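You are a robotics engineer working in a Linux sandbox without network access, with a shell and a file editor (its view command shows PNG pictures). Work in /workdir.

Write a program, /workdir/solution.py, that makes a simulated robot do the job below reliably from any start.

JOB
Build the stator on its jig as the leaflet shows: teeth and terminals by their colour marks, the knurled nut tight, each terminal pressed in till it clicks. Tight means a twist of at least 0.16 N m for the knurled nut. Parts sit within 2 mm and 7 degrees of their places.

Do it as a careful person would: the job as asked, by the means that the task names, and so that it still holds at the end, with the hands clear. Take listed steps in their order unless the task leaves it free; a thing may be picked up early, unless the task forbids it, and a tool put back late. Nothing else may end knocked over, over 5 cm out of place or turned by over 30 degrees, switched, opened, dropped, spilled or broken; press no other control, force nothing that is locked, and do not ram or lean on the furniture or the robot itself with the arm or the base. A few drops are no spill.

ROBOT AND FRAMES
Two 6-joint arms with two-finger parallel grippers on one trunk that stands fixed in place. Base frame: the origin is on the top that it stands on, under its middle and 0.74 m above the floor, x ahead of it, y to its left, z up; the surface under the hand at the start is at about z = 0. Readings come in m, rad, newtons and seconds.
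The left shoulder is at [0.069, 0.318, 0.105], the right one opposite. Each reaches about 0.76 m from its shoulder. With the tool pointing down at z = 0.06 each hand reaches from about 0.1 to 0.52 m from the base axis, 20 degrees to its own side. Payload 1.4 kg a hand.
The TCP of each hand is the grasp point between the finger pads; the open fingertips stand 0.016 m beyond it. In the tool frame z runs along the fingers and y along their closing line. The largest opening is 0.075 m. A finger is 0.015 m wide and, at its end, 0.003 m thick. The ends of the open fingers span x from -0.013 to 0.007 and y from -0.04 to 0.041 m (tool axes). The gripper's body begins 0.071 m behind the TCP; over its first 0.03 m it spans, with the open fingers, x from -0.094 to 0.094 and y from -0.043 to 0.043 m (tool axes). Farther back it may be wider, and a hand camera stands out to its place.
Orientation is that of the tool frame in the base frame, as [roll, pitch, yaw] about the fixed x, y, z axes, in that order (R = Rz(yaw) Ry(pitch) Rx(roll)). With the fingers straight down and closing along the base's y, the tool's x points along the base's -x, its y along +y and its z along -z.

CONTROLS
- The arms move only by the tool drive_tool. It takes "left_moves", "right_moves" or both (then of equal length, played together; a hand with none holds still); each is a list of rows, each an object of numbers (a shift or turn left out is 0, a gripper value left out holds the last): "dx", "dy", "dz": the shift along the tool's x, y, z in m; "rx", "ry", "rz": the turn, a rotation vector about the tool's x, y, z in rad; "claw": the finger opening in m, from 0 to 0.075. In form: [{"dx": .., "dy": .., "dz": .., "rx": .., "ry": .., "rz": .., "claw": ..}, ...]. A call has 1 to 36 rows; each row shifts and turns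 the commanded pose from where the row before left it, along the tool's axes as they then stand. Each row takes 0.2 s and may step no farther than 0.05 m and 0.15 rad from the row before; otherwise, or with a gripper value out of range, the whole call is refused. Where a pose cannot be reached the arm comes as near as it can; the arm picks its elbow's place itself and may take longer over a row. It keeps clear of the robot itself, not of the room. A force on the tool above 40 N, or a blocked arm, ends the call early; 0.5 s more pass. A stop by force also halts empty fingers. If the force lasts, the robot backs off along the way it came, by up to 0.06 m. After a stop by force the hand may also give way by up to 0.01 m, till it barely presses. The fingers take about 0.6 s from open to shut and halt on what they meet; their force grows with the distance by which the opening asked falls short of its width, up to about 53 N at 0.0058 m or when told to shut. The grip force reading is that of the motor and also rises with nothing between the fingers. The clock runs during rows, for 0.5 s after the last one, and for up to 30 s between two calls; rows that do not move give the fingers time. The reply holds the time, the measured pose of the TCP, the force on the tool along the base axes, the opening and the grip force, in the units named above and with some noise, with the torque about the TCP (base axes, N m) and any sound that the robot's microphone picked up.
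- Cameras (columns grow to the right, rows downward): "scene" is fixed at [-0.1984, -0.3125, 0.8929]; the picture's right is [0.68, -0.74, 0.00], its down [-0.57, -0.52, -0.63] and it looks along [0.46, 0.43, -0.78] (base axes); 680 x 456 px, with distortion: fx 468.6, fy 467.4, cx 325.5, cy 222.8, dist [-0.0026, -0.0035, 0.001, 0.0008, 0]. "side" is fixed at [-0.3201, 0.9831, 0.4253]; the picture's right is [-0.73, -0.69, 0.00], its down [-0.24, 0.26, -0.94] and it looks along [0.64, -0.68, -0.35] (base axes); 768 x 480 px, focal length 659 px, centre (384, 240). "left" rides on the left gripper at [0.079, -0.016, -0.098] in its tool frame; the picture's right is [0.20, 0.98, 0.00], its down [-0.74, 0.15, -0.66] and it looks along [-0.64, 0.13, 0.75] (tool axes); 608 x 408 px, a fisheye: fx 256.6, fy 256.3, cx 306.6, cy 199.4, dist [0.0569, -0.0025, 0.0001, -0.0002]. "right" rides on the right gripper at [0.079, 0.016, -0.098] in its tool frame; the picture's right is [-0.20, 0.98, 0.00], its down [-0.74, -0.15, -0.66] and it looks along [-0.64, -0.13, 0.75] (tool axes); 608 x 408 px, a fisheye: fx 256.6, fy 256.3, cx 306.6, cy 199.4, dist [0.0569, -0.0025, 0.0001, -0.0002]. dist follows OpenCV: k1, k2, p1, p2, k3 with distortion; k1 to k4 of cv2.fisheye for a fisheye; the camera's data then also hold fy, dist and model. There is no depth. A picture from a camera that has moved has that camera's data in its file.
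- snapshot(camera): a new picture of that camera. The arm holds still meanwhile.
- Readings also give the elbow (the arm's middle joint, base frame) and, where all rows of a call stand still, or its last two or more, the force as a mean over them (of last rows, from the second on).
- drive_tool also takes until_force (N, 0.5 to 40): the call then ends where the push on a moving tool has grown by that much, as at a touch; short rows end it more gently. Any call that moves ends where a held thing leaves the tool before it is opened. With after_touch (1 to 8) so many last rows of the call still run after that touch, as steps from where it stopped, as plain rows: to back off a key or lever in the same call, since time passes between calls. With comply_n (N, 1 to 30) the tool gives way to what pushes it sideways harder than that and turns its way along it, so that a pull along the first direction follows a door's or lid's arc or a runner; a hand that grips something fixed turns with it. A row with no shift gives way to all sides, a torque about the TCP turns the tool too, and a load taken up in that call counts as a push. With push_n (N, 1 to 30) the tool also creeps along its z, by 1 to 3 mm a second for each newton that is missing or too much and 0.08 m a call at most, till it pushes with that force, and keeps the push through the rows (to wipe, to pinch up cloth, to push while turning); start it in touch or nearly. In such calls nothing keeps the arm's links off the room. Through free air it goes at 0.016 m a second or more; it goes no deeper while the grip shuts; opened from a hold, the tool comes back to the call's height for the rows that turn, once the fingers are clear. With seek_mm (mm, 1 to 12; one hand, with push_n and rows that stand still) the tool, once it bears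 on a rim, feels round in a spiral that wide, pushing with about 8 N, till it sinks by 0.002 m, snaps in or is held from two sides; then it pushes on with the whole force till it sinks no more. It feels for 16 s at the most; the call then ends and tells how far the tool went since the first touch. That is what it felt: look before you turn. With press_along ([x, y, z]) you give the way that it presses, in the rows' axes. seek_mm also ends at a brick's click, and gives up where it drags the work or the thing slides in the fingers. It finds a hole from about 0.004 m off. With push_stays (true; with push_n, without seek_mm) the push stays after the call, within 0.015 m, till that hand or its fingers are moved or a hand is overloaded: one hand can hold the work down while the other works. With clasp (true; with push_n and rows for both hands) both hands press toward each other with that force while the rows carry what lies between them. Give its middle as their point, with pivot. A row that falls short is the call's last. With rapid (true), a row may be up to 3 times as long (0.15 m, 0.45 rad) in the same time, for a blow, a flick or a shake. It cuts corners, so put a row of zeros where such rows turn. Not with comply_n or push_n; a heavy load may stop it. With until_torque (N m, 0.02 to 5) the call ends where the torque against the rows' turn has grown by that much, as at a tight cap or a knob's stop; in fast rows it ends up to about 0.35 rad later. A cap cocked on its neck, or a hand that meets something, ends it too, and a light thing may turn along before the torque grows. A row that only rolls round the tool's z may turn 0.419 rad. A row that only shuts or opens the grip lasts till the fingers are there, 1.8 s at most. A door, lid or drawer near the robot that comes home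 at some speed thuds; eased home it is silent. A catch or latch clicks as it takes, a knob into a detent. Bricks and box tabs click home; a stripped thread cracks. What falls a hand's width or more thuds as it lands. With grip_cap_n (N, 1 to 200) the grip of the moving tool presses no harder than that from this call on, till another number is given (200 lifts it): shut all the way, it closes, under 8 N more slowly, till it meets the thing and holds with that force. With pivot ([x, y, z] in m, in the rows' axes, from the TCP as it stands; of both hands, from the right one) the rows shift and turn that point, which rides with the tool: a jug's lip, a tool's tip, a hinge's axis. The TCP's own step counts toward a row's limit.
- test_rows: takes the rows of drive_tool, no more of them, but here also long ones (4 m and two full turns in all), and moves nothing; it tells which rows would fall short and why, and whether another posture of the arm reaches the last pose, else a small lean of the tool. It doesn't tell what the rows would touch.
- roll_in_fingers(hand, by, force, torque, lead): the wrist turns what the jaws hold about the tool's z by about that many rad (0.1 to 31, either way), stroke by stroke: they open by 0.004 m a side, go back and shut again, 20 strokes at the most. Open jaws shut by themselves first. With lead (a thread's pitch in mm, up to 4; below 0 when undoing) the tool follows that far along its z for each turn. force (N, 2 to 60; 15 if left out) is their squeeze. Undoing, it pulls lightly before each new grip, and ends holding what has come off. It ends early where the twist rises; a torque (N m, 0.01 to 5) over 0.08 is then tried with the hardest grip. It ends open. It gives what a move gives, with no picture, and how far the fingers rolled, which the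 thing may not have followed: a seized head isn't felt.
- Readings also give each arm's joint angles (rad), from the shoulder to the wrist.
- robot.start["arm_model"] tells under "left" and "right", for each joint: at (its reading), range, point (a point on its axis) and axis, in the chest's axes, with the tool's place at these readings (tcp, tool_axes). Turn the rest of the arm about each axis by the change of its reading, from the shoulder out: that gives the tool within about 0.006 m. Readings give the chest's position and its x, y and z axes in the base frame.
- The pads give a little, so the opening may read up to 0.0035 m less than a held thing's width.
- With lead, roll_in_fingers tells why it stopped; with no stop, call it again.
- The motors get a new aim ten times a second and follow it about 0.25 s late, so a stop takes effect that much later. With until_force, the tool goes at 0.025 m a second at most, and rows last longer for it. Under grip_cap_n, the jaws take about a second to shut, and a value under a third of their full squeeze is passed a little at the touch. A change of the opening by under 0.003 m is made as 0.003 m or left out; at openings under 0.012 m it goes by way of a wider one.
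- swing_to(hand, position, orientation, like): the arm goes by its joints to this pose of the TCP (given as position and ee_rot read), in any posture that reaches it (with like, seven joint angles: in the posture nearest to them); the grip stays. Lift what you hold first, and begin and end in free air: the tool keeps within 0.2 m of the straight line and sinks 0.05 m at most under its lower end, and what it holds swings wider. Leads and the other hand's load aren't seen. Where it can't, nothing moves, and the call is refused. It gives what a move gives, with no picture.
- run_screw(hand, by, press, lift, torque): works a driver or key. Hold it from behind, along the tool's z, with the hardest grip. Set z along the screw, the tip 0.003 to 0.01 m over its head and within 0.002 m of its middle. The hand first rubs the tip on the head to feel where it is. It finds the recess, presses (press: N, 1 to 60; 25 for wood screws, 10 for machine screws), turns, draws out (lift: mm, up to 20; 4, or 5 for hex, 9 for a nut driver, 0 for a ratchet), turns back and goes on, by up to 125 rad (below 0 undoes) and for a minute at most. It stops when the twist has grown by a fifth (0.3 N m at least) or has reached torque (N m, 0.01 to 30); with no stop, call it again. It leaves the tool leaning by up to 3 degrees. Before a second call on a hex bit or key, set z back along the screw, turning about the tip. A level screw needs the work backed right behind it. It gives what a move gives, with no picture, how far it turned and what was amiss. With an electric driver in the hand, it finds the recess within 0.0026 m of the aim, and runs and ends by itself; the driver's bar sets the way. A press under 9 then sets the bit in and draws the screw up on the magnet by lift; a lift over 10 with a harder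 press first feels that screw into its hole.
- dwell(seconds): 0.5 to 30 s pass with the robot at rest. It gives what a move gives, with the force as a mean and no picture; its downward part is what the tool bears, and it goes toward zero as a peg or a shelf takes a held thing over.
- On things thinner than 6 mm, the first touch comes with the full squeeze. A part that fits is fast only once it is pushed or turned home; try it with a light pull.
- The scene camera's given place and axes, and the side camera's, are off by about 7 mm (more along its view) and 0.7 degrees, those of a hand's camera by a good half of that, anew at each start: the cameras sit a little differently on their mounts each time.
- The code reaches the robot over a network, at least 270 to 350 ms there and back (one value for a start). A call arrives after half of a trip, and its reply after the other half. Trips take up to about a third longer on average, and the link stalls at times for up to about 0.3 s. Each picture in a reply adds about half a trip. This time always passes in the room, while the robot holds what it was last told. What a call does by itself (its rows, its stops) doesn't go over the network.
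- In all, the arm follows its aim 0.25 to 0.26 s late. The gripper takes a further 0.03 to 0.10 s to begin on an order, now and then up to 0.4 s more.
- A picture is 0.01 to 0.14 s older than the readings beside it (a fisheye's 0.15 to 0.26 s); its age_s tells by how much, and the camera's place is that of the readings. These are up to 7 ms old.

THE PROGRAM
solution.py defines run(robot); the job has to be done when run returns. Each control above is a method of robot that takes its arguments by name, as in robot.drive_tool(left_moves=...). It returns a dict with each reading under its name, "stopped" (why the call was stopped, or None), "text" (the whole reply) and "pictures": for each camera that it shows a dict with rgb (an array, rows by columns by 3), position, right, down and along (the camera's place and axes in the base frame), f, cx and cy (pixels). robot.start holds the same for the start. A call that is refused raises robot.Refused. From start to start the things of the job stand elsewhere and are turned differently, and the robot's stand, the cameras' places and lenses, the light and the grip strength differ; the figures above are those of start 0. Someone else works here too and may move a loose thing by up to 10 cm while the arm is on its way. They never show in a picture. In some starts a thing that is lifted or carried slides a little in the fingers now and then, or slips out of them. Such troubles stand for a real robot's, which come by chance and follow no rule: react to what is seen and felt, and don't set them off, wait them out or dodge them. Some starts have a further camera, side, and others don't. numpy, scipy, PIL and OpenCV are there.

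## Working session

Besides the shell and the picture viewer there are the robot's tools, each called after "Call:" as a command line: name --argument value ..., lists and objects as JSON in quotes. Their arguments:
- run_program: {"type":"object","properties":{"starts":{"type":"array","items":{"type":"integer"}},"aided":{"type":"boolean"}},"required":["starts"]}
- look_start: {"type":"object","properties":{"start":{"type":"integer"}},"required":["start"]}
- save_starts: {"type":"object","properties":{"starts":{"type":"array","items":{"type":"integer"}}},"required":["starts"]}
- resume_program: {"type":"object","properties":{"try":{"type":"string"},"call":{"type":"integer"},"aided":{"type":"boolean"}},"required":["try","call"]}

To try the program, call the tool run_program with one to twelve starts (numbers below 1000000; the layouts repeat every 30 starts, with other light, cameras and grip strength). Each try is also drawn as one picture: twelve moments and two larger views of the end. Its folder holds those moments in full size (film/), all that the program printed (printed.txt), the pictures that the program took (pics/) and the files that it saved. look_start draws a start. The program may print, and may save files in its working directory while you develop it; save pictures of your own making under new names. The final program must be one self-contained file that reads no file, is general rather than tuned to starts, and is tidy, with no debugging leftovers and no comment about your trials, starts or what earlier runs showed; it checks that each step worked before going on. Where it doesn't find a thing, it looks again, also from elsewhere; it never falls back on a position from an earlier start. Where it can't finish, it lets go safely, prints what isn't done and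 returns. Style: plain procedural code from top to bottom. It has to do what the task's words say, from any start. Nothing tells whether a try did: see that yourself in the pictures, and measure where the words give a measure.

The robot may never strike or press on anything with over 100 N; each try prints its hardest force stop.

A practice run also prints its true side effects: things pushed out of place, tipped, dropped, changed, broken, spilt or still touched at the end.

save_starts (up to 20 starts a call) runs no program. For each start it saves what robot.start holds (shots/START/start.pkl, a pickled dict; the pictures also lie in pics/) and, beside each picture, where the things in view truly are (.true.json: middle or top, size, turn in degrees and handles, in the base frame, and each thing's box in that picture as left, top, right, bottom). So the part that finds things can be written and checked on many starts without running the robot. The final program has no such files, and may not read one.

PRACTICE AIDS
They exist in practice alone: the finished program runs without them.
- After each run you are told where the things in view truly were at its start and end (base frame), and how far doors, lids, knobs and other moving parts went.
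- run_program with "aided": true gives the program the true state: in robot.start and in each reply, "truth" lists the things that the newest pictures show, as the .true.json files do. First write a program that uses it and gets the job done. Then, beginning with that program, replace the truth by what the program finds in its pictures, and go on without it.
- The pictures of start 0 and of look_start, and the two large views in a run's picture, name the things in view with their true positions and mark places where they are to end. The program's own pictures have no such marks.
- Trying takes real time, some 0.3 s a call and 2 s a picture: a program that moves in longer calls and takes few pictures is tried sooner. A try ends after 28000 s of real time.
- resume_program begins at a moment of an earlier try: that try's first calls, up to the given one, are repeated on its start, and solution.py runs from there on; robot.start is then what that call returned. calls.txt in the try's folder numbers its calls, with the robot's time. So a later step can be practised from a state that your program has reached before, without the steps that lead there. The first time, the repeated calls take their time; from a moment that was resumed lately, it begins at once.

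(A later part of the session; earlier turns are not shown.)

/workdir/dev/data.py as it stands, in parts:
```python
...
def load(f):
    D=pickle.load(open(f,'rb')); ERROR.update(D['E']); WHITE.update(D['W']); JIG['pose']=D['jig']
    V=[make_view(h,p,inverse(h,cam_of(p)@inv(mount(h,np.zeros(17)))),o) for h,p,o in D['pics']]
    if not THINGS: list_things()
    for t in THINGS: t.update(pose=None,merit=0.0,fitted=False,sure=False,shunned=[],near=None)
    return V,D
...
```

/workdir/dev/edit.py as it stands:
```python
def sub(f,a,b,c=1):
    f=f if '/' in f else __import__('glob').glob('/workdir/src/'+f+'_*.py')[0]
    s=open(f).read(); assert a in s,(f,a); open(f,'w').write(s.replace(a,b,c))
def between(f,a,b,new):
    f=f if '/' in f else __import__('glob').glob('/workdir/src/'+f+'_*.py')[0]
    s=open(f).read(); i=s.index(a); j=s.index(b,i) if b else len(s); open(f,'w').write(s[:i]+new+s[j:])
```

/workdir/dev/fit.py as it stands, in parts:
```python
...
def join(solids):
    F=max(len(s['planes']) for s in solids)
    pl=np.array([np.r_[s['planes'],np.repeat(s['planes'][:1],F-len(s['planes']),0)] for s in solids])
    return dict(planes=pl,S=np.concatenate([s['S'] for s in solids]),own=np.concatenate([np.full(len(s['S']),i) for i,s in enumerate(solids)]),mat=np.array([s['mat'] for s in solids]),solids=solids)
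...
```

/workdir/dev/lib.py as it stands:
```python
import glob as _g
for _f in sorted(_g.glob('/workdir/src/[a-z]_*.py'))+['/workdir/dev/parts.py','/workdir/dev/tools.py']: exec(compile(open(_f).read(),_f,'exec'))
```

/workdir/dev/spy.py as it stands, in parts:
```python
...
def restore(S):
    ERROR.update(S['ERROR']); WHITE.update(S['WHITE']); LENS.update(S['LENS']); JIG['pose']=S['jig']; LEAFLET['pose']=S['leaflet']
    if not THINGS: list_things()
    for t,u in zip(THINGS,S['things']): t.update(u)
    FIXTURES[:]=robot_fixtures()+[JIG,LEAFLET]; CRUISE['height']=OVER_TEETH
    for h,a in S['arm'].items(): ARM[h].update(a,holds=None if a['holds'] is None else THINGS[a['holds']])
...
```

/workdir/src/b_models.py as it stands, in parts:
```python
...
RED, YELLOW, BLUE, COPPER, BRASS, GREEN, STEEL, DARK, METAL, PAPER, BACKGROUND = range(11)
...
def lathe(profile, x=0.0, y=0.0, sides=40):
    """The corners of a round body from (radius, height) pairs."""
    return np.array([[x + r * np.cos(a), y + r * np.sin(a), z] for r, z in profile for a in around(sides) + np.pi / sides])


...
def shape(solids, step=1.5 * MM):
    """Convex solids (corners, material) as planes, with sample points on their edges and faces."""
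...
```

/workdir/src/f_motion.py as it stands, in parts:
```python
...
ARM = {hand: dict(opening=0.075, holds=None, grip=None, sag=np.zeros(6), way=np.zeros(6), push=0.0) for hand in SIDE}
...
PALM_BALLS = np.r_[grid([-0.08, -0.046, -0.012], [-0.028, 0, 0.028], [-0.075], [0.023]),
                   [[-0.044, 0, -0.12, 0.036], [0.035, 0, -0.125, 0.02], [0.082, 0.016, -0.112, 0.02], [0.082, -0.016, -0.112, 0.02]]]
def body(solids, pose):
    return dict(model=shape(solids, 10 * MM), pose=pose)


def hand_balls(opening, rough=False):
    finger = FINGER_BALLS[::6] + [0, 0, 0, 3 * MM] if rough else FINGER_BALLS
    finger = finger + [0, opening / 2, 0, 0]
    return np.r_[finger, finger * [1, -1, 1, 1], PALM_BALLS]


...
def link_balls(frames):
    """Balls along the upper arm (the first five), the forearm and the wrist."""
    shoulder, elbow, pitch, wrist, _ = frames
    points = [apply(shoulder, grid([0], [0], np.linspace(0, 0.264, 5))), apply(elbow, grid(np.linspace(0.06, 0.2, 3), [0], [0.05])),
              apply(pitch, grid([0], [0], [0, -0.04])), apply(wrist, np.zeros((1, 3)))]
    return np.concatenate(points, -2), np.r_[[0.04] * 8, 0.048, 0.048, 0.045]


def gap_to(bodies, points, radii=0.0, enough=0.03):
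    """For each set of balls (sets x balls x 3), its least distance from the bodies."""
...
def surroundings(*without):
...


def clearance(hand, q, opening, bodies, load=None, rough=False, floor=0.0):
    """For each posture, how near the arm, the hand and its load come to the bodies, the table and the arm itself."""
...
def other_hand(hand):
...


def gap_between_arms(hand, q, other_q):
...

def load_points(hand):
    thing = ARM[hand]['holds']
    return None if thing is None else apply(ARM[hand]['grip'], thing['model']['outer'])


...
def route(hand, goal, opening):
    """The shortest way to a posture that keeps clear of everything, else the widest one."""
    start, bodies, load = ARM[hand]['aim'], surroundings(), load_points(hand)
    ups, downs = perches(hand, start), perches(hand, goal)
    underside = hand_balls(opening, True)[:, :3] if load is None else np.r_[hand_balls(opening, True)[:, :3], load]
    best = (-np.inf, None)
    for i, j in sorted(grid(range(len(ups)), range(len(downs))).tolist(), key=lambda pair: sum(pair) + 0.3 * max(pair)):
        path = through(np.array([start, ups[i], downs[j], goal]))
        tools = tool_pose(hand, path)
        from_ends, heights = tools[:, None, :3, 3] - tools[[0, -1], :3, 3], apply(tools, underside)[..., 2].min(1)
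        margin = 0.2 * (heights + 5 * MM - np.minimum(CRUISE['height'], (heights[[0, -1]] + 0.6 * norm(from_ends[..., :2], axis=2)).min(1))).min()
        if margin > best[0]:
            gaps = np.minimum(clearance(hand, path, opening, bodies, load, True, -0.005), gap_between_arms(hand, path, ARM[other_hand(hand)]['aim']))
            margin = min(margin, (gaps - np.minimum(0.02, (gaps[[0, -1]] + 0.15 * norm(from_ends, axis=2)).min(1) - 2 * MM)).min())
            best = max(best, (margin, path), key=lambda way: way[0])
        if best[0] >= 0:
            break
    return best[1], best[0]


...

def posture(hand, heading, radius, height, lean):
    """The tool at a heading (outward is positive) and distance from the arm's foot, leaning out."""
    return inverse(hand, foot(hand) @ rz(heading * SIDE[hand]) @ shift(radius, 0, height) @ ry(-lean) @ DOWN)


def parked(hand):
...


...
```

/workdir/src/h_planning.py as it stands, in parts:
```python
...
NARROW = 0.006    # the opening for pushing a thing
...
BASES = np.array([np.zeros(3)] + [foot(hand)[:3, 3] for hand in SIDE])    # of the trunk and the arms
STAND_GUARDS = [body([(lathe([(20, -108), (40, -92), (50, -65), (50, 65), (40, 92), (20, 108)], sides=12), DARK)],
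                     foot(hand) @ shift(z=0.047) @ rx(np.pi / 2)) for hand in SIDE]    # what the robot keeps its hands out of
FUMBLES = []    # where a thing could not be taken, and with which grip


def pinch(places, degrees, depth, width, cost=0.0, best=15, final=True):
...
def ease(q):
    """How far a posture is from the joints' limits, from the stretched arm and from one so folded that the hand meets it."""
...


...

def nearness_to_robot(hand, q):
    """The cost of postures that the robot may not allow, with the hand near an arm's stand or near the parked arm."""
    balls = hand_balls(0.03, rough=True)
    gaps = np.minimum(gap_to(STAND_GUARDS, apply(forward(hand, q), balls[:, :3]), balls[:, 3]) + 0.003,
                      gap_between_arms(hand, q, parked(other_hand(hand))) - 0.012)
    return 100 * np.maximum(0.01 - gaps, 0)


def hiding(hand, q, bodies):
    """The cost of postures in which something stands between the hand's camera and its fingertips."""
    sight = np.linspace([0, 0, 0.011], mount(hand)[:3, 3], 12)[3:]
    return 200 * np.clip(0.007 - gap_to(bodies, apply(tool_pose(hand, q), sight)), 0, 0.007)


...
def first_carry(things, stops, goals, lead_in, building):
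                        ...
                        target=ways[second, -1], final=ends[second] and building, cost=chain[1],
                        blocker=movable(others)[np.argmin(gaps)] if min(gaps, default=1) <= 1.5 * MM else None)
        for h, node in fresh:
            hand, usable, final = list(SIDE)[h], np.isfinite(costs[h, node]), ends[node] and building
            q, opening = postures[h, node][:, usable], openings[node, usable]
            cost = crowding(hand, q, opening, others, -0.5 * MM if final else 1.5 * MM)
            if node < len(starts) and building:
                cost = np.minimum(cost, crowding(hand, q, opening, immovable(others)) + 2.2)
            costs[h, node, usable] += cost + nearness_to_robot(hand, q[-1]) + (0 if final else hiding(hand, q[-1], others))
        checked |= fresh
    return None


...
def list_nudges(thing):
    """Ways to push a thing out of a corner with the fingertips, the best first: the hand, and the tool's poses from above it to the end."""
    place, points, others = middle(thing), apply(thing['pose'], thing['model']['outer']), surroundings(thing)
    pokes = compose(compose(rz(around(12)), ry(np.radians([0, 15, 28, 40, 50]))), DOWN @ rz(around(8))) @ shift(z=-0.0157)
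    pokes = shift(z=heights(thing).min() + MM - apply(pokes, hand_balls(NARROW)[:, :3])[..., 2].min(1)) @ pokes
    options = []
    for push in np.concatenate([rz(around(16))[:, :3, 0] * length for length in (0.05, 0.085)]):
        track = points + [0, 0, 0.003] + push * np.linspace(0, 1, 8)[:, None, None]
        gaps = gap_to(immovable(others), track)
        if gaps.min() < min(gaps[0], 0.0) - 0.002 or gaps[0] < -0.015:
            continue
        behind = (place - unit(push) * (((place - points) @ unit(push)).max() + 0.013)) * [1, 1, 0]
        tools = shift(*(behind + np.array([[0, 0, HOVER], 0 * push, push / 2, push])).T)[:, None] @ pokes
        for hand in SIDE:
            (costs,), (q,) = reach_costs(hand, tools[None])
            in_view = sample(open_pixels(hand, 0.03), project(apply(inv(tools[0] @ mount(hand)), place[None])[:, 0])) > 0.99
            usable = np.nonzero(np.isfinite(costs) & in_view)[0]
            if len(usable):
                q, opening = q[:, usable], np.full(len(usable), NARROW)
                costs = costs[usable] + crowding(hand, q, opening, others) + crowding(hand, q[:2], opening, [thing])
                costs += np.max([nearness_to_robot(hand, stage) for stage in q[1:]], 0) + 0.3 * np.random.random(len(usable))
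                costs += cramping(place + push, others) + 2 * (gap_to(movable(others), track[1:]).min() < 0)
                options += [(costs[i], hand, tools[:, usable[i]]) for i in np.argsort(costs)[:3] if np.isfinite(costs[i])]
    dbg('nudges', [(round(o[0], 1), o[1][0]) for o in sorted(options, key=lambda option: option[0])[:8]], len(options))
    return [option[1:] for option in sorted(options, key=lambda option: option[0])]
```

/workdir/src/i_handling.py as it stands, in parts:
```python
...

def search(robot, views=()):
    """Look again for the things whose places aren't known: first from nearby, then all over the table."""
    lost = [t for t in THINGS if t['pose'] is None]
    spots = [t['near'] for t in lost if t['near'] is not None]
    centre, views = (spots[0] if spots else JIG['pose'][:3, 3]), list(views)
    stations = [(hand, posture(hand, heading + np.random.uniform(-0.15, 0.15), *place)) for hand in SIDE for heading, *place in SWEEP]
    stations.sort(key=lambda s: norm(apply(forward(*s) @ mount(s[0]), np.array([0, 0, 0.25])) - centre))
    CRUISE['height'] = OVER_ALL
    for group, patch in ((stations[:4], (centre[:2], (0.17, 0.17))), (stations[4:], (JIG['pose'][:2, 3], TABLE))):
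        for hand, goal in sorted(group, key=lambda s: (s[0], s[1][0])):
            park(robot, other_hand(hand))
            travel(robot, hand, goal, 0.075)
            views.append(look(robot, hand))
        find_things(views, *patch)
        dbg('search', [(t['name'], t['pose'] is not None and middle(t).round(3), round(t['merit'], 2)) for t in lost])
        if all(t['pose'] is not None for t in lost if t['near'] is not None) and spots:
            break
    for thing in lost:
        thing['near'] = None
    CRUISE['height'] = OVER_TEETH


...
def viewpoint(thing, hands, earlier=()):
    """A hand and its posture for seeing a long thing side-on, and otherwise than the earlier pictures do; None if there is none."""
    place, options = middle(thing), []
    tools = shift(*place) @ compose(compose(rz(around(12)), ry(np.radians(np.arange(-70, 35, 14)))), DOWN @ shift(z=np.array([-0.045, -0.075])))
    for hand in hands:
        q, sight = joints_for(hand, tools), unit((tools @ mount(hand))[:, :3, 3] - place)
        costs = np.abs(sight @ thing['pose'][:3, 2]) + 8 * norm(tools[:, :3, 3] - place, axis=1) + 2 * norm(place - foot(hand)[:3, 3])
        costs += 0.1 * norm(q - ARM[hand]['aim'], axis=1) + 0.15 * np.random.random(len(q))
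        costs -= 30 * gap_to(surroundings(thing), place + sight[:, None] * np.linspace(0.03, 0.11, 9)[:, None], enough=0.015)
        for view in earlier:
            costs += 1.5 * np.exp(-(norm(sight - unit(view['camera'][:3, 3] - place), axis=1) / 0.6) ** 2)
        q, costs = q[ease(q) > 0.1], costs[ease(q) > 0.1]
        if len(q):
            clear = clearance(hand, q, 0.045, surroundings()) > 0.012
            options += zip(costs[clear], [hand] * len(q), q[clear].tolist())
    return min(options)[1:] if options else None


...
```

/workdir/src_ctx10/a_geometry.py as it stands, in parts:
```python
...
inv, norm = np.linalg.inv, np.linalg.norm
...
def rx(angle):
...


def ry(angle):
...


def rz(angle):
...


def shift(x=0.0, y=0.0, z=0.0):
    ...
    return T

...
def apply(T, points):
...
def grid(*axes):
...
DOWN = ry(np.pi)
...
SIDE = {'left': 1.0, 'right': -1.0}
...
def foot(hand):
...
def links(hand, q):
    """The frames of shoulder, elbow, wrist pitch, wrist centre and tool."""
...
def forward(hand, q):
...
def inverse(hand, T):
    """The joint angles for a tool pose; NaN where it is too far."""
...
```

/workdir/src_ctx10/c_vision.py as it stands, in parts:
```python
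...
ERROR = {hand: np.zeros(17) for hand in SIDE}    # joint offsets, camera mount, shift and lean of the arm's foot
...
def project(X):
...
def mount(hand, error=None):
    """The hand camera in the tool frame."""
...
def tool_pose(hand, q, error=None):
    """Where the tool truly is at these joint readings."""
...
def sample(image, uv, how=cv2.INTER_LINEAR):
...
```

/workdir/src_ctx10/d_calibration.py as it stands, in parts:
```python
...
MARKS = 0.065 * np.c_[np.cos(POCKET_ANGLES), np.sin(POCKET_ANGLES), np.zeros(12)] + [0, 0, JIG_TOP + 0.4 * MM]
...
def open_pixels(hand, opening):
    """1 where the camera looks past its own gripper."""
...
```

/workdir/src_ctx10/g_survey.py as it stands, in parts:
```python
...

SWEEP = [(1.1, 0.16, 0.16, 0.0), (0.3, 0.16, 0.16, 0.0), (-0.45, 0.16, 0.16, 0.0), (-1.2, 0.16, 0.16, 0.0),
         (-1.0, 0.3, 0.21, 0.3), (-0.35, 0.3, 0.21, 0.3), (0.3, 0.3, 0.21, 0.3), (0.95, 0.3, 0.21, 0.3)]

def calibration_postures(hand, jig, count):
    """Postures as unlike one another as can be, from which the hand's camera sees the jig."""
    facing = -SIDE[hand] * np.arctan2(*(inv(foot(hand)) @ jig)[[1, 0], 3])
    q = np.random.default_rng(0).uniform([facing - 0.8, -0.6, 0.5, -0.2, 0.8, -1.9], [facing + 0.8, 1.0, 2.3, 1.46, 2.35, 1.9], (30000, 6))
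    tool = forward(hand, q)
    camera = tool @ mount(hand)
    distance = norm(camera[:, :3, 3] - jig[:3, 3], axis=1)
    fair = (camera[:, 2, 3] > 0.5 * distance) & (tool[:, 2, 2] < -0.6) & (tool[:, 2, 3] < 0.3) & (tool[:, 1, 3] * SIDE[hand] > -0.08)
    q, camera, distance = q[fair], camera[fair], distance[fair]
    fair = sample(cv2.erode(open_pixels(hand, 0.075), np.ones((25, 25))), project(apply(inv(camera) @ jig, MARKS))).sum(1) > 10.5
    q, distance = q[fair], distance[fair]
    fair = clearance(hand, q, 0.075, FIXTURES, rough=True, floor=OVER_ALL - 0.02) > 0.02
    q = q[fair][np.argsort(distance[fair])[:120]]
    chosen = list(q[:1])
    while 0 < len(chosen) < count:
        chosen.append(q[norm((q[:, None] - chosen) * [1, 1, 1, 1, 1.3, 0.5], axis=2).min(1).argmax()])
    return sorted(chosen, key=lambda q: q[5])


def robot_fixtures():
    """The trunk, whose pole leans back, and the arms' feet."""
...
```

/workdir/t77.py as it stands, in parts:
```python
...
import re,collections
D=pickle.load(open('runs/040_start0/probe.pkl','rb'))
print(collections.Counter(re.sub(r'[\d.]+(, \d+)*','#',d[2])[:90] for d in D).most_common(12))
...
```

```bash
cd /workdir; export OMP_NUM_THREADS=1 OPENBLAS_NUM_THREADS=1; sed -i "s#D=pickle.load(open('runs/040_start0/probe.pkl','rb'))#D=pickle.load(open('runs/040_start0/probe.pkl','rb'))+pickle.load(open('runs/041_start0/probe.pkl','rb'))#; /len(bad)>6/d; /^print(max/d" t77.py; python3 t77.py; python3 t78.py >/dev/null; cat > t81.py <<'EOF'
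exec(open('dev/showlog.py').read())
from scipy.optimize import minimize
T,bad,arms,Q,H,G=pickle.load(open('v/probe3.pkl','rb'))
keep=(arms>0.02)&(T[:,0,3]>0.02)&(G[:,[0,1,2,3,4]].min(1)<0.029); T,bad,Q,G=T[keep],bad[keep],Q[keep],G[keep]
print(len(T),bad.sum())
fr=links('left',Q); S=fr[0]
def seg(P,a,b):
    d=b-a; t=np.clip(((P-a)*d).sum(-1)/(d*d).sum(-1),0,1); return norm(P-a-t[...,None]*d,axis=-1)
Fb=hand_balls(0.03,True); nf=len(Fb)-len(PALM_BALLS)
def model(x,detail=False):
    (hy,z0,r0, ux,uz,ur, tr, cx,cy,cz,cr, fe,pe,we,be, ex,er,ez)=x
    B=Fb.copy(); B[:nf,3]+=fe; B[nf:nf+9,3]+=pe; B[nf+9,3]+=we; B[nf+10,3]+=be; B[nf+11]=[cx,cy,cz,cr]; B[nf+12]=[cx,-cy,cz,cr]
    B=B[np.r_[0:nf:2,nf:len(B)]]
    P=apply(T,B[:,:3]); Pa=P.copy(); Pa[...,1]=np.abs(Pa[...,1]); Ps=apply(inv(S),P)
    parts=np.array([seg(Pa,np.array([0.06,0.3-hy,z0]),np.array([0.06,0.3+hy,z0]))-r0, seg(Ps,np.array([ux,0,uz]),np.array([ex,0,0.264]))-ur,
       seg(P,np.array([0,0,0.0]),np.array([0,0,0.09]))-tr, norm(Pa-[0.06,0.3,ez],axis=-1)-er])-B[:,3]
    return parts if detail else parts.min((0,2))
def loss(x):
    g=model(x); return (bad*np.logaddexp(0,np.minimum(g,0.012)/0.0015)+~bad*np.logaddexp(0,-np.maximum(g,-0.012)/0.0015)).sum()
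x=np.array([0.062,0.047,0.045, 0,0,0.044, 0.034, 0.082,0.016,-0.112,0.016, 0,0,0.005,0.005, 0,0.04,0.08])
rng=np.random.default_rng(0); L=loss(x)
for it in range(2500):
    y=x+rng.standard_normal(len(x))*(rng.random(len(x))<0.2)*rng.choice([0.001,0.003,0.008]); y[11]=0
    l=loss(y)
    if l<L: x,L=y,l
g=model(x); print(L,dict(zip('hy,z0,r0,ux,uz,ur,tr,cx,cy,cz,cr,fe,pe,we,be,ex,er,ez'.split(','),(x*1e3).round().tolist())))
print('missed',(bad&(g>0)).sum(),'of',bad.sum(),'false',(~bad&(g<0)).sum(),'of',(~bad).sum()); print(np.sort(g[bad&(g>0)]*1e3).round(),np.sort(g[~bad&(g<0)]*1e3).round())
D=model(x,True); import collections
print(collections.Counter((int(a),int(max(b-D.shape[2]+13,-1))) for a,b in [np.unravel_index(D[:,i].argmin(),D[:,i].shape) for i in np.nonzero(bad)[0]]))
EOF
time python3 t81.py
```

```text
[('every row is in reach', 138), ("left hand would fall short: row # (row #: the arm would meet the robot's body; short by # ", 129), ("right hand would fall short: row # (row #: the arm would meet the robot's body; short by #", 63), ('left hand would fall short: row # (row #: the arm would meet the other arm; short by # m a', 5), ('left hand would fall short: row # (row #: joint # at its end (# is at the shoulder); short', 1), ('right hand would fall short: row # (row #: joint # at its end (# is at the shoulder); shor', 1)]
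7491 346
3613 354
512.4162942049365 {'hy': 72.0, 'z0': 38.0, 'r0': 39.0, 'ux': 3.0, 'uz': 17.0, 'ur': 47.0, 'tr': 32.0, 'cx': 77.0, 'cy': 17.0, 'cz': -121.0, 'cr': 18.0, 'fe': 0.0, 'pe': -1.0, 'we': 12.0, 'be': -37.0, 'ex': -26.0, 'er': 33.0, 'ez': 80.0}
missed 105 of 354 false 71 of 3259
[ 0.  0.  0.  0.  0.  0.  0.  0.  0.  0.  0.  0.  1.  1.  1.  1.  1.  1.  1.  1.  1.  1.  1.  1.  1.  1.  1.  1.  1.  1.  1.  1.  1.  1.  1.  2.  2.  2.  2.  2.  2.  2.  2.  2.  2.  2.  2.  3.  3.
  3.  3.  3.  3.  3.  3.  3.  3.  3.  3.  3.  3.  3.  3.  4.  4.  4.  4.  4.  4.  4.  4.  4.  4.  4.  4.  4.  5.  5.  5.  5.  5.  5.  5.  5.  5.  5.  5.  6.  6.  7.  7.  7.  7.  7.  7.  9.  9. 10.
 13. 17. 20. 22. 29. 29. 39.] [-25. -16. -13. -11.  -9.  -8.  -6.  -6.  -6.  -6.  -5.  -5.  -5.  -4.  -4.  -4.  -4.  -4.  -4.  -4.  -3.  -3.  -3.  -3.  -3.  -3.  -2.  -2.  -2.  -2.  -2.  -2.  -2.  -2.  -2.  -2.  -2.  -2.  -2.
  -2.  -2.  -1.  -1.  -1.  -1.  -1.  -1.  -1.  -1.  -1.  -1.  -1.  -1.  -1.  -1.  -1.  -0.  -0.  -0.  -0.  -0.  -0.  -0.  -0.  -0.  -0.  -0.  -0.  -0.  -0.  -0.]
Counter({(0, -1): 113, (1, 12): 97, (1, -1): 61, (1, 6): 17, (1, 8): 13, (0, 2): 9, (1, 0): 7, (1, 11): 7, (1, 2): 5, (0, 0): 3, (1, 3): 3, (2, 9): 3, (1, 5): 3, (2, 2): 3, (0, 12): 2, (0, 11): 1, (0, 9): 1, (0, 1): 1, (2, 6): 1, (2, 0): 1, (0, 8): 1, (0, 5): 1, (2, -1): 1})
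real	1m44.957s
user	1m30.770s
sys	0m14.157s
```

```bash
cd /workdir; export OMP_NUM_THREADS=1 OPENBLAS_NUM_THREADS=1; cat > t82.py <<'EOF'
exec(open('dev/showlog.py').read())
T,bad,arms,Q,H,G=pickle.load(open('v/probe3.pkl','rb'))
keep=(arms>0.02)&(T[:,0,3]>0.02); T,bad,Q,G=T[keep],bad[keep],Q[keep],G[keep]
frames, balls = links('left', Q), hand_balls(0.03, rough=True)
points=apply(T,balls[:,:3]); S=apply(inv(frames[0]),points); st=gap_to(STAND_GUARDS,points,balls[:,3])
def loss(g): return (bad*np.logaddexp(0,np.minimum(g,0.012)/0.0015)+~bad*np.logaddexp(0,-np.maximum(g,-0.012)/0.0015)).sum()
res=[]
for z0 in (0,0.01,0.02):
  for slope in (0,0.03,0.06,0.1):
    zc=np.clip(S[...,2],z0,0.264); d=(np.sqrt(S[...,0]**2+S[...,1]**2+(S[...,2]-zc)**2)-balls[:,3]+slope*zc).min(1)
    for r in np.arange(0.038,0.056,0.002):
      for o in (0.004,0.006): res.append((loss(np.minimum(st+o,d-r)),z0,slope,r,o,np.minimum(st+o,d-r)))
res.sort(key=lambda r:r[0])
for r in res[:8]: print(np.round(r[:5],3))
g=res[0][-1]
for lo in range(-15,30,3):
    m=(g*1e3>=lo)&(g*1e3<lo+3); print(lo,m.sum(),bad[m].sum())
EOF
time python3 t82.py
```

```text
[634.634   0.      0.1     0.042   0.006]
[648.2     0.      0.1     0.042   0.004]
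[667.539   0.      0.1     0.044   0.006]
[681.071   0.      0.1     0.044   0.004]
[688.041   0.01    0.1     0.044   0.006]
[701.355   0.01    0.1     0.044   0.004]
[703.417   0.      0.06    0.04    0.006]
[715.219   0.      0.1     0.04    0.006]
-15 16 15
-12 18 16
-9 37 32
-6 68 50
-3 111 72
0 218 74
3 239 32
6 367 15
9 334 1
12 332 2
15 281 0
18 253 1
21 226 1
24 213 0
27 186 1
real	0m0.816s
user	0m0.660s
sys	0m0.136s
```

```bash
cd /workdir; cat src/d_calibration.py; cat t76.py t56.py
```

```text
# ---------------------------------------------------------------- the jig, and the arms' errors measured on it

JIG_TOP = 0.024
POCKET_ANGLES = np.radians(15 + 30 * np.arange(12))
MARK_COLOURS = np.array([YELLOW, BLUE, BLUE, RED, RED, YELLOW] * 2)
MARKS = 0.065 * np.c_[np.cos(POCKET_ANGLES), np.sin(POCKET_ANGLES), np.zeros(12)] + [0, 0, JIG_TOP + 0.4 * MM]
TIP = [(6.7, 0, 15.7), (6.7, 2.8, 15.7), (-4.1, 0, 15.7), (-4.1, 2.8, 15.7), (-31.4, 0, -14), (-31.4, 2.8, -14), (7, 0, -14), (7, 7.8, -14)]
ROOT = [(8, 0, -14), (8, 8, -14), (-32, 0, -14), (-32, 4, -14), (8, 0, -62), (8, 24, -48), (8, 24, -62), (-75, 0, -55), (-75, 20, -55)]


def fingers(opening, parts=(TIP, ROOT)):
    return [(np.array(part) * [1, s, 1] + [0, s * opening / MM / 2, 0], DARK) for part in parts for s in (1, -1)]


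def open_pixels(hand, opening):
    """1 where the camera looks past its own gripper."""
    mask = np.zeros((408, 608), np.uint8)
    cv2.circle(mask, (round(LENS['cx']), round(LENS['cy'])), 296, 1, -1)
    mask[:2], mask[:, :2], mask[:, -2:], mask[292:] = 0, 0, 0, 0
    for corners, _ in fingers(opening):
        points = np.concatenate([corners + (np.roll(corners, k, 0) - corners) * share for k in range(1, 5) for share in (0, 0.5)])
        cv2.fillConvexPoly(mask, cv2.convexHull(project(apply(inv(mount(hand)), points * MM)).round().astype(np.int32)), 0)
    return cv2.erode(mask, np.ones((5, 5), np.uint8)).astype(np.float32)


def develop(view):
    """Bring a picture up to date with the calibration: true camera pose, colour balance, mask."""
    view['tool'] = tool_pose(view['hand'], view['joints'])
    view['camera'] = view['tool'] @ mount(view['hand'])
    view['image'] = view['rgb'].astype(np.float32) * WHITE[view['hand']]
    view['open'] = open_pixels(view['hand'], view['opening'])
    view['free'] = view['open']
    view.pop('likeness', None)
    return view


def make_view(hand, picture, joints, opening):
    LENS.update({key: float(picture[key]) for key in ('f', 'fy', 'cx', 'cy')}, dist=[float(k) for k in picture['dist']])
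    return develop(dict(hand=hand, rgb=picture['rgb'], joints=joints, opening=opening))


def on_plane(view, uv, z):
    eye, rays = view['camera'][:3, 3], unproject(uv) @ view['camera'][:3, :3].T
    return eye + rays * ((z - eye[2]) / np.minimum(rays[..., 2], -1e-3))[..., None]


def colour_spots(image):
    """Small round spots of red, yellow or blue: colour, column, row."""
    r, g, b = np.moveaxis(image, -1, 0) / (image.max(-1) + 15)
    spots = []
    for colour, level in enumerate((r - np.maximum(g, b) - abs(g - b), np.minimum(r, g) - b - abs(r - g) / 2, (b - r) / 2)):
        _, labels, stats, _ = cv2.connectedComponentsWithStats((level > 0.14).astype(np.uint8))
        for label, (x, y, w, h, area) in enumerate(stats):
            if 6 < area < 700 and area > 0.5 * w * h and 1 < x < 606 - w and 1 < y < 406 - h:
                rows, columns = np.mgrid[y - 2:y + h + 2, x - 2:x + w + 2]
                patch = level[rows, columns]
                weight = np.clip(1.6 * patch / np.percentile(patch[labels[rows, columns] == label], 80) - 0.3, 0, 1)
                spots.append((colour, np.average(columns, weights=weight), np.average(rows, weights=weight)))
    return np.array(spots).reshape(-1, 3)


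def find_marks(view):
    """The jig's ring of colour marks in a picture: the jig's pose to the camera, which marks show, and where."""
    spots = colour_spots(view['image'])
    points = on_plane(view, spots[:, 1:], JIG_TOP)
    pairs = (spots[:, :1] == MARK_COLOURS) & (norm(points - view['camera'][:3, 3], axis=1) < 0.7)[:, None]
    if pairs.sum() < 8:
        return None
    guesses = []
    for heading in np.radians([0, -15, 15, -30, 30]):
        middles = (points[:, None] - apply(rz(heading), MARKS))[pairs]
        votes = np.exp(-((middles[:, None] - middles) ** 2).sum(-1) / 0.009 ** 2).sum(1)
        guesses += [(v - abs(heading), shift(*m) @ rz(heading)) for v, m in zip(votes, middles)]
    for _, guess in sorted(guesses, key=lambda g: -g[0])[:12:3]:
        jig = inv(view['camera']) @ guess
        scale = LENS['f'] / norm(jig[:3, 3])
        for tolerance in (0.013 * scale, 0.007 * scale, 2.0, 0.7):
            gaps = norm(project(apply(jig, MARKS))[:, None] - spots[:, 1:], axis=2) + 1e3 * (MARK_COLOURS[:, None] != spots[:, 0])
            shown, uv = gaps.min(1) < tolerance, spots[gaps.argmin(1), 1:]
            if shown.sum() < (5 if tolerance > 2 else 8):
                break
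            step = least_squares(lambda x: np.r_[(project(apply(jig @ twist(x), MARKS)) - uv)[shown].ravel(), x[3:] * tolerance],
                                 np.zeros(6), loss='soft_l1', f_scale=0.1 * tolerance)
            jig = jig @ twist(step.x)
        else:
            if (view['camera'] @ jig)[2, 2] > 0.98 and np.std(step.fun) < 0.16:
                return dict(jig=jig, shown=shown, uv=uv)
    return None


def measure_fingertips(hand, views):
    """Where the tool frame lies to the camera, from the outline of the open fingers."""
    camera = mount(hand, np.zeros(17))
    rows, columns = np.mgrid[:408, :608]
    tips = (unproject(np.dstack([columns, rows])) @ camera[:3, :3].T @ [0.090, 0, 0.072] > 0).astype(np.float32)
    backlit = np.sort([v['image'] for v in views], axis=0)[-2]
    view = dict(camera=camera, image=backlit, open=tips)
    pose, support = fit(shape(fingers(views[0]['opening'], [TIP])), np.eye(4), [view], [0.003, 0.003, 0.006, 0.005, 0.005, 0.008], camera)
    return inv(camera) @ pose, support


def calibrate(views, tools):
    """Find both arms' errors and the jig's pose from the pictures of its marks."""
    seen = {hand: [v for v in views if v['hand'] == hand and v.get('marks')] for hand in SIDE}
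    firmness = np.r_[[10, 15, 20, 6, 8, 8], [60] * 3, [50] * 3, [60] * 3, [30, 20]]
    pads = np.array([[0, 0.0375, 0.01], [0, -0.0375, 0.01]])

    def misfit(x):
        jig, parts = shift(x[0], x[1]) @ rz(x[2]), []
        for hand, error in zip(SIDE, x[3:].reshape(2, -1)):
            parts += [error * firmness, 3000 * (apply(inv(mount(hand, error)), pads) - apply(tools[hand], pads))]
            if seen[hand]:
                cameras = tool_pose(hand, np.array([v['joints'] for v in seen[hand]]), error) @ mount(hand, error)
                gaps = project(apply(inv(cameras) @ jig, MARKS)) - [v['marks']['uv'] for v in seen[hand]]
                parts.append(gaps[np.array([v['marks']['shown'] for v in seen[hand]])])
        return np.concatenate([p.ravel() for p in parts])

    guesses = np.array([v['camera'] @ v['marks']['jig'] for hand in SIDE for v in seen[hand]])
    first = np.r_[np.median(guesses[:, :2, 3], axis=0), np.median(np.arctan2(guesses[:, 1, 0], guesses[:, 0, 0])), np.zeros(34)]
    result = least_squares(misfit, first, loss='soft_l1', max_nfev=25)
    ERROR.update(zip(SIDE, result.x[3:].reshape(2, -1)))
    return shift(*result.x[:2]) @ rz(result.x[2]), float(np.sqrt(np.mean(result.fun ** 2)))


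def balance_colours(views, jig):
    """Scale each camera's colours so that the table comes out a neutral grey."""
    table = apply(jig, grid(np.linspace(-0.15, 0.18, 20), np.linspace(-0.5, 0.5, 50), [0.0]))
    for hand in SIDE:
        shades = []
        for view in views:
            if view['hand'] == hand:
                uv = pixels(view, table)
                shades.append(sample(view['rgb'], uv)[sample(view['open'], uv) > 0.99])
        WHITE[hand] = (140 / np.median(np.concatenate(shades), axis=0)).astype(np.float32)


exec(open('dev/showlog.py').read())
L=load_log('039_start76'); print([n for n in L if n>95])
V=[view_of(e) for n,e in L.items() if 99<=n<=107]
t=[t for t in THINGS if t['pose'] is None]; print([x['name'] for x in t])
TRACE.clear(); find_things(V,[0.144,0.297],(0.17,0.17)); print([(x['name'],middle(x),x['merit']) for x in t])
for r in TRACE: print(r)
sheet([overlay(v,1.0,[(x['model'],x['pose']) for x in t])[:330] for v in V],2)
# planner test
exec(open('dev/data.py').read())
def sim(name):
    out=''
    for k in range(7):
        things=loose(name); goals,lead,_=goals_for(things[0])
        t,p=plan(things,goals,lead)
        if p is None or p['cost']>6:
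            N=list_nudges(t); out+='<%s %s n%d'%(middle(t).round(3)[:2].tolist(),p and round(p['cost'],1),len(N))
            if N:
                FUMBLES.append(dict(kind=None,place=middle(t)))
                push=(N[0][1][-1]-N[0][1][1])[:3,3]; t['pose']=shift(*0.9*push)@t['pose']; out+=' %s %s>'%(N[0][0][0],(push*1e3).round()[:2].tolist()); continue
        if p is None:
            t=things[0]; pickle.dump(state(),open('data/fail_%s_%s.state'%(TAG,name.replace(' ','_')),'wb'))
            out+='FAIL'+str([(middle(t).round(3).tolist(),'up' if is_upright(t['pose']) else 'lying') for t in things]); p=dict(thing=t,target=goals[0],final=True)
        else:
            out+=('' if p['thing']['name']==name else '['+p['thing']['name']+']')+p['hand'][0]+('' if is_upright(p['thing']['pose']) or 'term' in name else '_')+(str(p['grip'][1]) if not p['final'] else '')+('!' if p['room']<0.0119 else '')+('(%.1f)'%p['cost'] if p['cost']>4.2 else '')
        p['thing']['pose']=p['target']
        if p['final']: p['thing']['fitted']=True; return out
    for t in things: t['fitted']=True
    return out+'LOOP'
def jiggle():
    j=float(os.environ.get('J',0)); rng=np.random.default_rng(int(os.environ.get('SEED',0)))
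    X=shift(*rng.normal(0,j*0.006,2))@rz(rng.normal(0,j*0.015))
    X=shift(*JIG['pose'][:2,3])@X@shift(*-JIG['pose'][:2,3])
    JIG['pose']=X@JIG['pose']; LEAFLET['pose']=X@LEAFLET['pose']
    for t in THINGS:
        if t['pose'] is not None: t['pose']=shift(*rng.normal(0,j*0.001,3)*[1,1,0.5])@X@t['pose']

for f in choose(sys.argv[1:]) if sys.argv[1] not in 'ab' else [f for i,f in enumerate({os.path.basename(f)[:2]:f for f in DATA}.values()) if i%2=='ab'.index(sys.argv[1])]:
    load_found(f); FUMBLES.clear(); jiggle(); TAG=os.path.basename(f)[:2]; t0=time.process_time(); o=[]
    for name in ORDER:
        while loose(name): o.append(('' if 'tooth' in name else name[0].upper()+':')+sim(name))
    print(TAG,round(time.process_time()-t0),' '.join(o),flush=True)
```

```bash
cd /workdir; export OMP_NUM_THREADS=1 OPENBLAS_NUM_THREADS=1; cat > t83.py <<'EOF'
exec(open('dev/showlog.py').read())
restore(pickle.load(open('runs/039_start76/ck_68.pkl','rb')))
for h in SIDE: ERROR[h][:]=0
def post(hand,heading,radius,height,lean,roll=0):
    return inverse(hand, foot(hand) @ rz(heading * SIDE[hand]) @ shift(radius, 0, height) @ ry(-lean) @ rz(roll*SIDE[hand]) @ DOWN)
xs,ys=np.arange(0.0,0.3,0.015),np.arange(0.0,0.62,0.015)
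C=grid(xs,ys,[0.0]); RF=robot_fixtures(); free=gap_to(RF,C[:,None]+[0,0,0.02])>0.01
M={h:cv2.erode(open_pixels(h,0.075),np.ones((21,21))) for h in SIDE}
def sees(h,q):
    cam=forward(h,q)@mount(h); ok=np.ones(len(C),bool)
    for z in (0.0,0.06): ok&=sample(M[h],project(apply(inv(cam),C+[0,0,z])))>0.99
    line=C[:,None]+[0,0,0.02]+(cam[:3,3]-C[:,None])*np.linspace(0,0.8,14)[:,None]
    A,r=link_balls(links(h,q))
    ok&=(gap_to(RF,line)>0)&((norm(line[:,:,None]-A[:5],axis=-1)).min((1,2))>0.035)&(norm(C-cam[:3,3],axis=1)<0.42)
    return ok
def show(n):
    N=np.where(free,n,-1).reshape(len(xs),-1)
    for row in N[::-1]: print(''.join('#' if v<0 else '.' if v==0 else str(min(v,9)) for v in row[::-1]))
base=sum(sees(h,post(h,*s)).astype(int) for h in SIDE for s in SWEEP); show(base)
want=free&(C[:,0]>0.05)
cands=[(a,r,0.16,l,ro) for a in np.arange(-1.2,1.21,0.2) for r in (0.16,0.2,0.24) for l in (-0.3,0,0.2) for ro in (-1.9,-1.5,-1.0,1.0,1.5,1.9)]
cands=[c for c in cands for q in [post('left',*c)] if ease(q)>0.1 and clearance('left',q[None],0.075,RF,rough=True,floor=0.11)[0]>0.015]
S=[sees('left',post('left',*c)) for c in cands]; print(len(cands))
for k in range(3):
    sc=[np.sqrt(np.minimum(base+s,3))[want].sum() for s in S]; i=int(np.argmax(sc)); print(np.round(cands[i],2),post('left',*cands[i]).round(2),sc[i]); base=base+S[i]+sees('right',post('right',*cands[i])); show(base)
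EOF
time python3 t83.py
```

```text
222223332233333333343112333333344333333554
322223332222233333343222333333321322334544
444322322112233333344333333333321112224566
444443331112223333343333333333221..2356666
44444421222223333334333333333321..22366666
444444221222333333323333333334322223456666
333332222222333333322333333333332234455666
333332222223333333222233332223333334555666
333332222222333333222232222223333334555566
333332222222233333222112222223333333455556
33332222222222222111...1222223333333444454
222322222222222221.......11223333333444422
22221112222222222.........1112333333323322
22221111222222211...###...1112223322222112
2221111122222211...#####...11122223222....
2221112222222111...#####....1122222221...#
1121222222221111...#####....11222222211###
1121111111111111....###......112222211####
1211111111111111.............112222211####
2111111111111111..............1121111#####
208
[0.8  0.24 0.16 0.2  1.9 ] [-1.01 -0.33  1.99  1.29  1.53  1.69] 1031.541246537421
333334443344444444454212333333344333333554
433334443333344444454332333333321322334544
555433433223344444455444333333321112224566
555554442223334444454444333333221..2356666
55444532333334444445444443333321..22366666
444445332333444444434444443334322223456666
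333333333333444444433444444333332234455666
333343333333334444333344443223333334555666
333343333332334444333343333323333334555566
333443333332233444333223333323333333455556
334433333322222332221112333333333333444454
223433333322222232111111122333333333444422
233322233322222221111111112223333333323322
23332222332222211111###1112222223322222112
3332222233222211..1#####11122122223222....
3332223332222111...#####11111122222221...#
2232333332221111...#####..1.11222222211###
1121111111111111....###......112222211####
1211111111111111.............112222211####
2111111111111111..............1121111#####
[-1.2   0.16  0.16  0.2   1.  ] [ 0.96 -0.49  2.05  1.39  1.52  0.76] 1075.7234506635173
333334443344444455554212333334455444443554
433334443333345555564332333334432433444544
555433433223355555566544333334432223334566
555554442223345555565554333334332114566666
554445323333455555565555433334321144577666
444445332334555555545555543334433345667776
333333333334555555544555554333443456666778
333343333344445555444455554224444556666788
333343333333445555444454444434445556666788
333443333332333445444334444434445555677778
334433333322222332221223444444455555666676
223433333322222232111122233444455555666644
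233322233322222221111122223334455555545544
23332222332222211111###2223333345544444334
3332222233222211..1#####222332444454442222
3332223332222111...#####22222234444443222#
2232333332221111...#####112111222333322###
1121111111111111....###......112222211####
1211111111111111.............112222211####
2111111111111111..............1121111#####
[1.   0.16 0.16 0.2  1.5 ] [-1.33 -0.56  2.1   1.41  1.51  1.18] 1113.963071376941
444445543344444455554212333334455444443554
544445553333345555564332333334432433444544
666544544323355555566544333334432223334566
666665553334345555565554333334332114566666
665556434444565555565555433334321144577666
555556443445666665545555543334433345667776
444444444445666666654555554333443456666778
444454444455556666555565554224444556666788
444453444444556666555565444434445556666788
433443344443444556555445544434445555677778
334433344433333443332334544444455555666676
223433444433333343222233343444455555666644
233323344433333332222233333334455555545544
23333333443332222222###3334333345544444334
3333333344332212112#####333332444454442222
3333334443332112111#####23332234444443222#
2243444443321111111#####113211222333322###
1232222222211111111.###....1.112222211####
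2322222222111111.11.........1112222211####
3222222222111111.11...........1121111#####
real	0m3.462s
user	0m3.402s
sys	0m0.044s
```

```bash
cd /workdir; export OMP_NUM_THREADS=1 OPENBLAS_NUM_THREADS=1; cp -r src src_ctx11; cat > /tmp/ed.py <<'EOF'
exec(open('/workdir/dev/edit.py').read())
sub('h','''STAND_GUARDS = [body([(lathe([(20, -108), (40, -92), (50, -65), (50, 65), (40, 92), (20, 108)], sides=12), DARK)],
                     foot(hand) @ shift(z=0.047) @ rx(np.pi / 2)) for hand in SIDE]    # what the robot keeps its hands out of
''','')
sub('f','''def load_points(hand):''','''def gap_to_guard(hand, q):
    """How far the hand is from where the robot, going by its readings, won't let it go: close to an arm's stand or to its own upper arm."""
    frames, balls = links(hand, q), hand_balls(0.03, rough=True)
    points = apply(frames[-1], balls[:, :3])
    x, y, z = np.moveaxis(apply(inv(frames[0]), points), -1, 0)
    along = np.clip(z, 0, 0.264)
    from_arm = norm([x, y, z - along], axis=0) - (0.044 - 0.1 * along) - balls[:, 3]
    return np.minimum(gap_to(STAND_GUARDS, points, balls[:, 3]) + 0.005, from_arm.min(1))


def load_points(hand):''')
sub('f','''def hand_balls(opening, rough=False):''','''STAND_GUARDS = [body([(lathe([(20, -108), (40, -92), (50, -65), (50, 65), (40, 92), (20, 108)], sides=12), DARK)],
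                     foot(hand) @ shift(z=0.047) @ rx(np.pi / 2)) for hand in SIDE]


def hand_balls(opening, rough=False):''')
sub('f','''            gaps = np.minimum(clearance(hand, path, opening, bodies, load, True, -0.005), gap_between_arms(hand, path, ARM[other_hand(hand)]['aim']))
''','''            gaps = np.min([clearance(hand, path, opening, bodies, load, True, -0.005), gap_to_guard(hand, path) + 0.003,
                           gap_between_arms(hand, path, ARM[other_hand(hand)]['aim'])], axis=0)
''')
sub('f','''def posture(hand, heading, radius, height, lean):
    """The tool at a heading (outward is positive) and distance from the arm's foot, leaning out."""
    return inverse(hand, foot(hand) @ rz(heading * SIDE[hand]) @ shift(radius, 0, height) @ ry(-lean) @ DOWN)''','''def posture(hand, heading, radius, height, lean, roll=0.0):
    """The tool at a heading (outward is positive) and distance from the arm's foot, leaning out."""
    return inverse(hand, foot(hand) @ rz(heading * SIDE[hand]) @ shift(radius, 0, height) @ ry(-lean) @ rz(roll * SIDE[hand]) @ DOWN)''')
between('h','def nearness_to_robot','def hiding','''def nearness_to_robot(hand, q):
    """The cost of postures that the robot may not allow, with the hand near its own body or near the parked arm."""
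    gaps = np.minimum(gap_to_guard(hand, q), gap_between_arms(hand, q, parked(other_hand(hand))) - 0.012)
    return 130 * np.maximum(0.01 - gaps, 0)


''')
sub('h',"+ nearness_to_robot(hand, q[-1]) +","+ np.maximum(*[nearness_to_robot(hand, stage) for stage in q[[0, -1]]]) +")
sub('h',"np.max([nearness_to_robot(hand, stage) for stage in q[1:]], 0)","np.max([nearness_to_robot(hand, stage) for stage in q], 0)")
sub('h',"in_view = sample(open_pixels(hand, 0.03), project(apply(inv(tools[0] @ mount(hand)), place[None])[:, 0])) > 0.99","in_view = in_plain_view(hand, NARROW, tools[0], place[None])[:, 0]")
sub('g',"""    fair = sample(cv2.erode(open_pixels(hand, 0.075), np.ones((25, 25))), project(apply(inv(camera) @ jig, MARKS))).sum(1) > 10.5
    q, distance = q[fair], distance[fair]""","""    fair = in_plain_view(hand, 0.075, tool, apply(jig, MARKS)).sum(1) > 10
    q, distance = q[fair], distance[fair]""")
sub('g',"q, camera, distance = q[fair], camera[fair], distance[fair]","q, tool, distance = q[fair], tool[fair], distance[fair]")
sub('d','''def develop(view):''','''def in_plain_view(hand, opening, tools, points):
    """For each pose of the tool, which of the points its camera sees, well away from the fingers and the picture's edge."""
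    return sample(cv2.erode(open_pixels(hand, opening), np.ones((25, 25))), project(apply(inv(tools @ mount(hand)), points))) > 0.99


def develop(view):''')
sub('g','''SWEEP = [(1.1, 0.16, 0.16, 0.0), (0.3, 0.16, 0.16, 0.0), (-0.45, 0.16, 0.16, 0.0), (-1.2, 0.16, 0.16, 0.0),
         (-1.0, 0.3, 0.21, 0.3), (-0.35, 0.3, 0.21, 0.3), (0.3, 0.3, 0.21, 0.3), (0.95, 0.3, 0.21, 0.3)]''','''SWEEP = [(1.1, 0.16, 0.16, 0.0), (0.3, 0.16, 0.16, 0.0), (-0.45, 0.16, 0.16, 0.0), (-1.2, 0.16, 0.16, 0.0), (-0.7, 0.24, 0.16, 0.2, -1.9),
         (-1.0, 0.3, 0.21, 0.3), (-0.35, 0.3, 0.21, 0.3), (0.3, 0.3, 0.21, 0.3), (0.95, 0.3, 0.21, 0.3), (0.8, 0.24, 0.16, 0.2, 1.9)]''')
sub('i','''    stations.sort(key=lambda s: norm(apply(forward(*s) @ mount(s[0]), np.array([0, 0, 0.25])) - centre))
''','''    stations.sort(key=lambda station: -outlook(*station, centre))
''')
sub('i','''def search(robot, views=()):''','''def outlook(hand, q, place):
    """How well a hand's camera sees a place on the table and its surroundings."""
    tool, points = tool_pose(hand, q), place * [1, 1, 0] + np.r_[grid([-0.06, 0.06], [-0.06, 0.06], [0.01]), grid([0], [0], [0, 0.02, 0.04, 0.06])]
    return in_plain_view(hand, 0.075, tool, points).sum() / norm((tool @ mount(hand))[:3, 3] - place)


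def search(robot, views=()):''')
sub('i','''        q, costs = q[ease(q) > 0.1], costs[ease(q) > 0.1]
        if len(q):
            clear = clearance(hand, q, 0.045, surroundings()) > 0.012
''','''        q, costs = q[ease(q) > 0.1], costs[ease(q) > 0.1]
        if len(q):
            clear = (clearance(hand, q, 0.045, surroundings()) > 0.012) & (nearness_to_robot(hand, q) == 0)
''')
EOF
python3 /tmp/ed.py; cat dev/lib.py | head; sed -i 's/^for k in range(3):/for k in range(0):/' t83.py; python3 t83.py; python3 - <<'EOF'
exec(open('dev/showlog.py').read())
for h in SIDE:
    for s in SWEEP[4::5]:
        for a in (-0.2,0,0.2):
            q=posture(h,s[0]+a,*s[1:]); print(h,q.round(2),ease(q).round(2),gap_to_guard(h,q[None]),clearance(h,q[None],0.075,robot_fixtures(),rough=True),gap_between_arms(h,q[None],parked(other_hand(h))))
EOF
```

```text
import glob as _g
for _f in sorted(_g.glob('/workdir/src/[a-z]_*.py'))+['/workdir/dev/parts.py','/workdir/dev/tools.py']: exec(compile(open(_f).read(),_f,'exec'))
333334443344444444454212333444455455555776
433334443333344444454332344444432444555554
555433433223344444455444444444432223334566
555554442223334444454455444444332113466666
554445323333344444454555544444321133477666
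444445332333444444435555554445433334567766
333333333333444444434555555444333345566776
333343333333334444334455554334333445666778
333343333332334444334454444434333345666688
333443333332233444334334444433333344566778
334433333322222332222223444443333334556676
223433333322222232122222233443333334566644
233322233322222221122222223323333333445544
23332222332222211112###2223322223322333334
3332222233222211..1#####222321222232231112
3332223332222111...#####2221112222222211.#
2232333332221111...#####112.11222222212###
1121111111111111....###1111..112222211####
1211111111111111.......1111..112222211####
2111111111111111.......1111...1121111#####
208
left [ 1.11 -0.33  1.99  1.29  1.61 -1.69] 0.25 [0.035] [0.03] [0.2987]
left [ 0.91 -0.33  1.99  1.29  1.61 -1.69] 0.25 [0.035] [0.03] [0.3322]
left [ 0.71 -0.33  1.99  1.29  1.61 -1.69] 0.25 [0.035] [0.03] [0.3714]
left [-0.81 -0.33  1.99  1.29  1.53  1.69] 0.25 [0.035] [0.03] [0.4501]
left [-1.01 -0.33  1.99  1.29  1.53  1.69] 0.25 [0.035] [0.03] [0.4416]
left [-1.21 -0.33  1.99  1.29  1.53  1.69] 0.25 [0.035] [0.03] [0.4355]
right [ 1.11 -0.33  1.99  1.29  1.61 -1.69] 0.25 [0.035] [0.03] [0.2987]
right [ 0.91 -0.33  1.99  1.29  1.61 -1.69] 0.25 [0.035] [0.03] [0.3322]
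right [ 0.71 -0.33  1.99  1.29  1.61 -1.69] 0.25 [0.035] [0.03] [0.3714]
right [-0.81 -0.33  1.99  1.29  1.53  1.69] 0.25 [0.035] [0.03] [0.4501]
right [-1.01 -0.33  1.99  1.29  1.53  1.69] 0.25 [0.035] [0.03] [0.4416]
right [-1.21 -0.33  1.99  1.29  1.53  1.69] 0.25 [0.035] [0.03] [0.4355]
```

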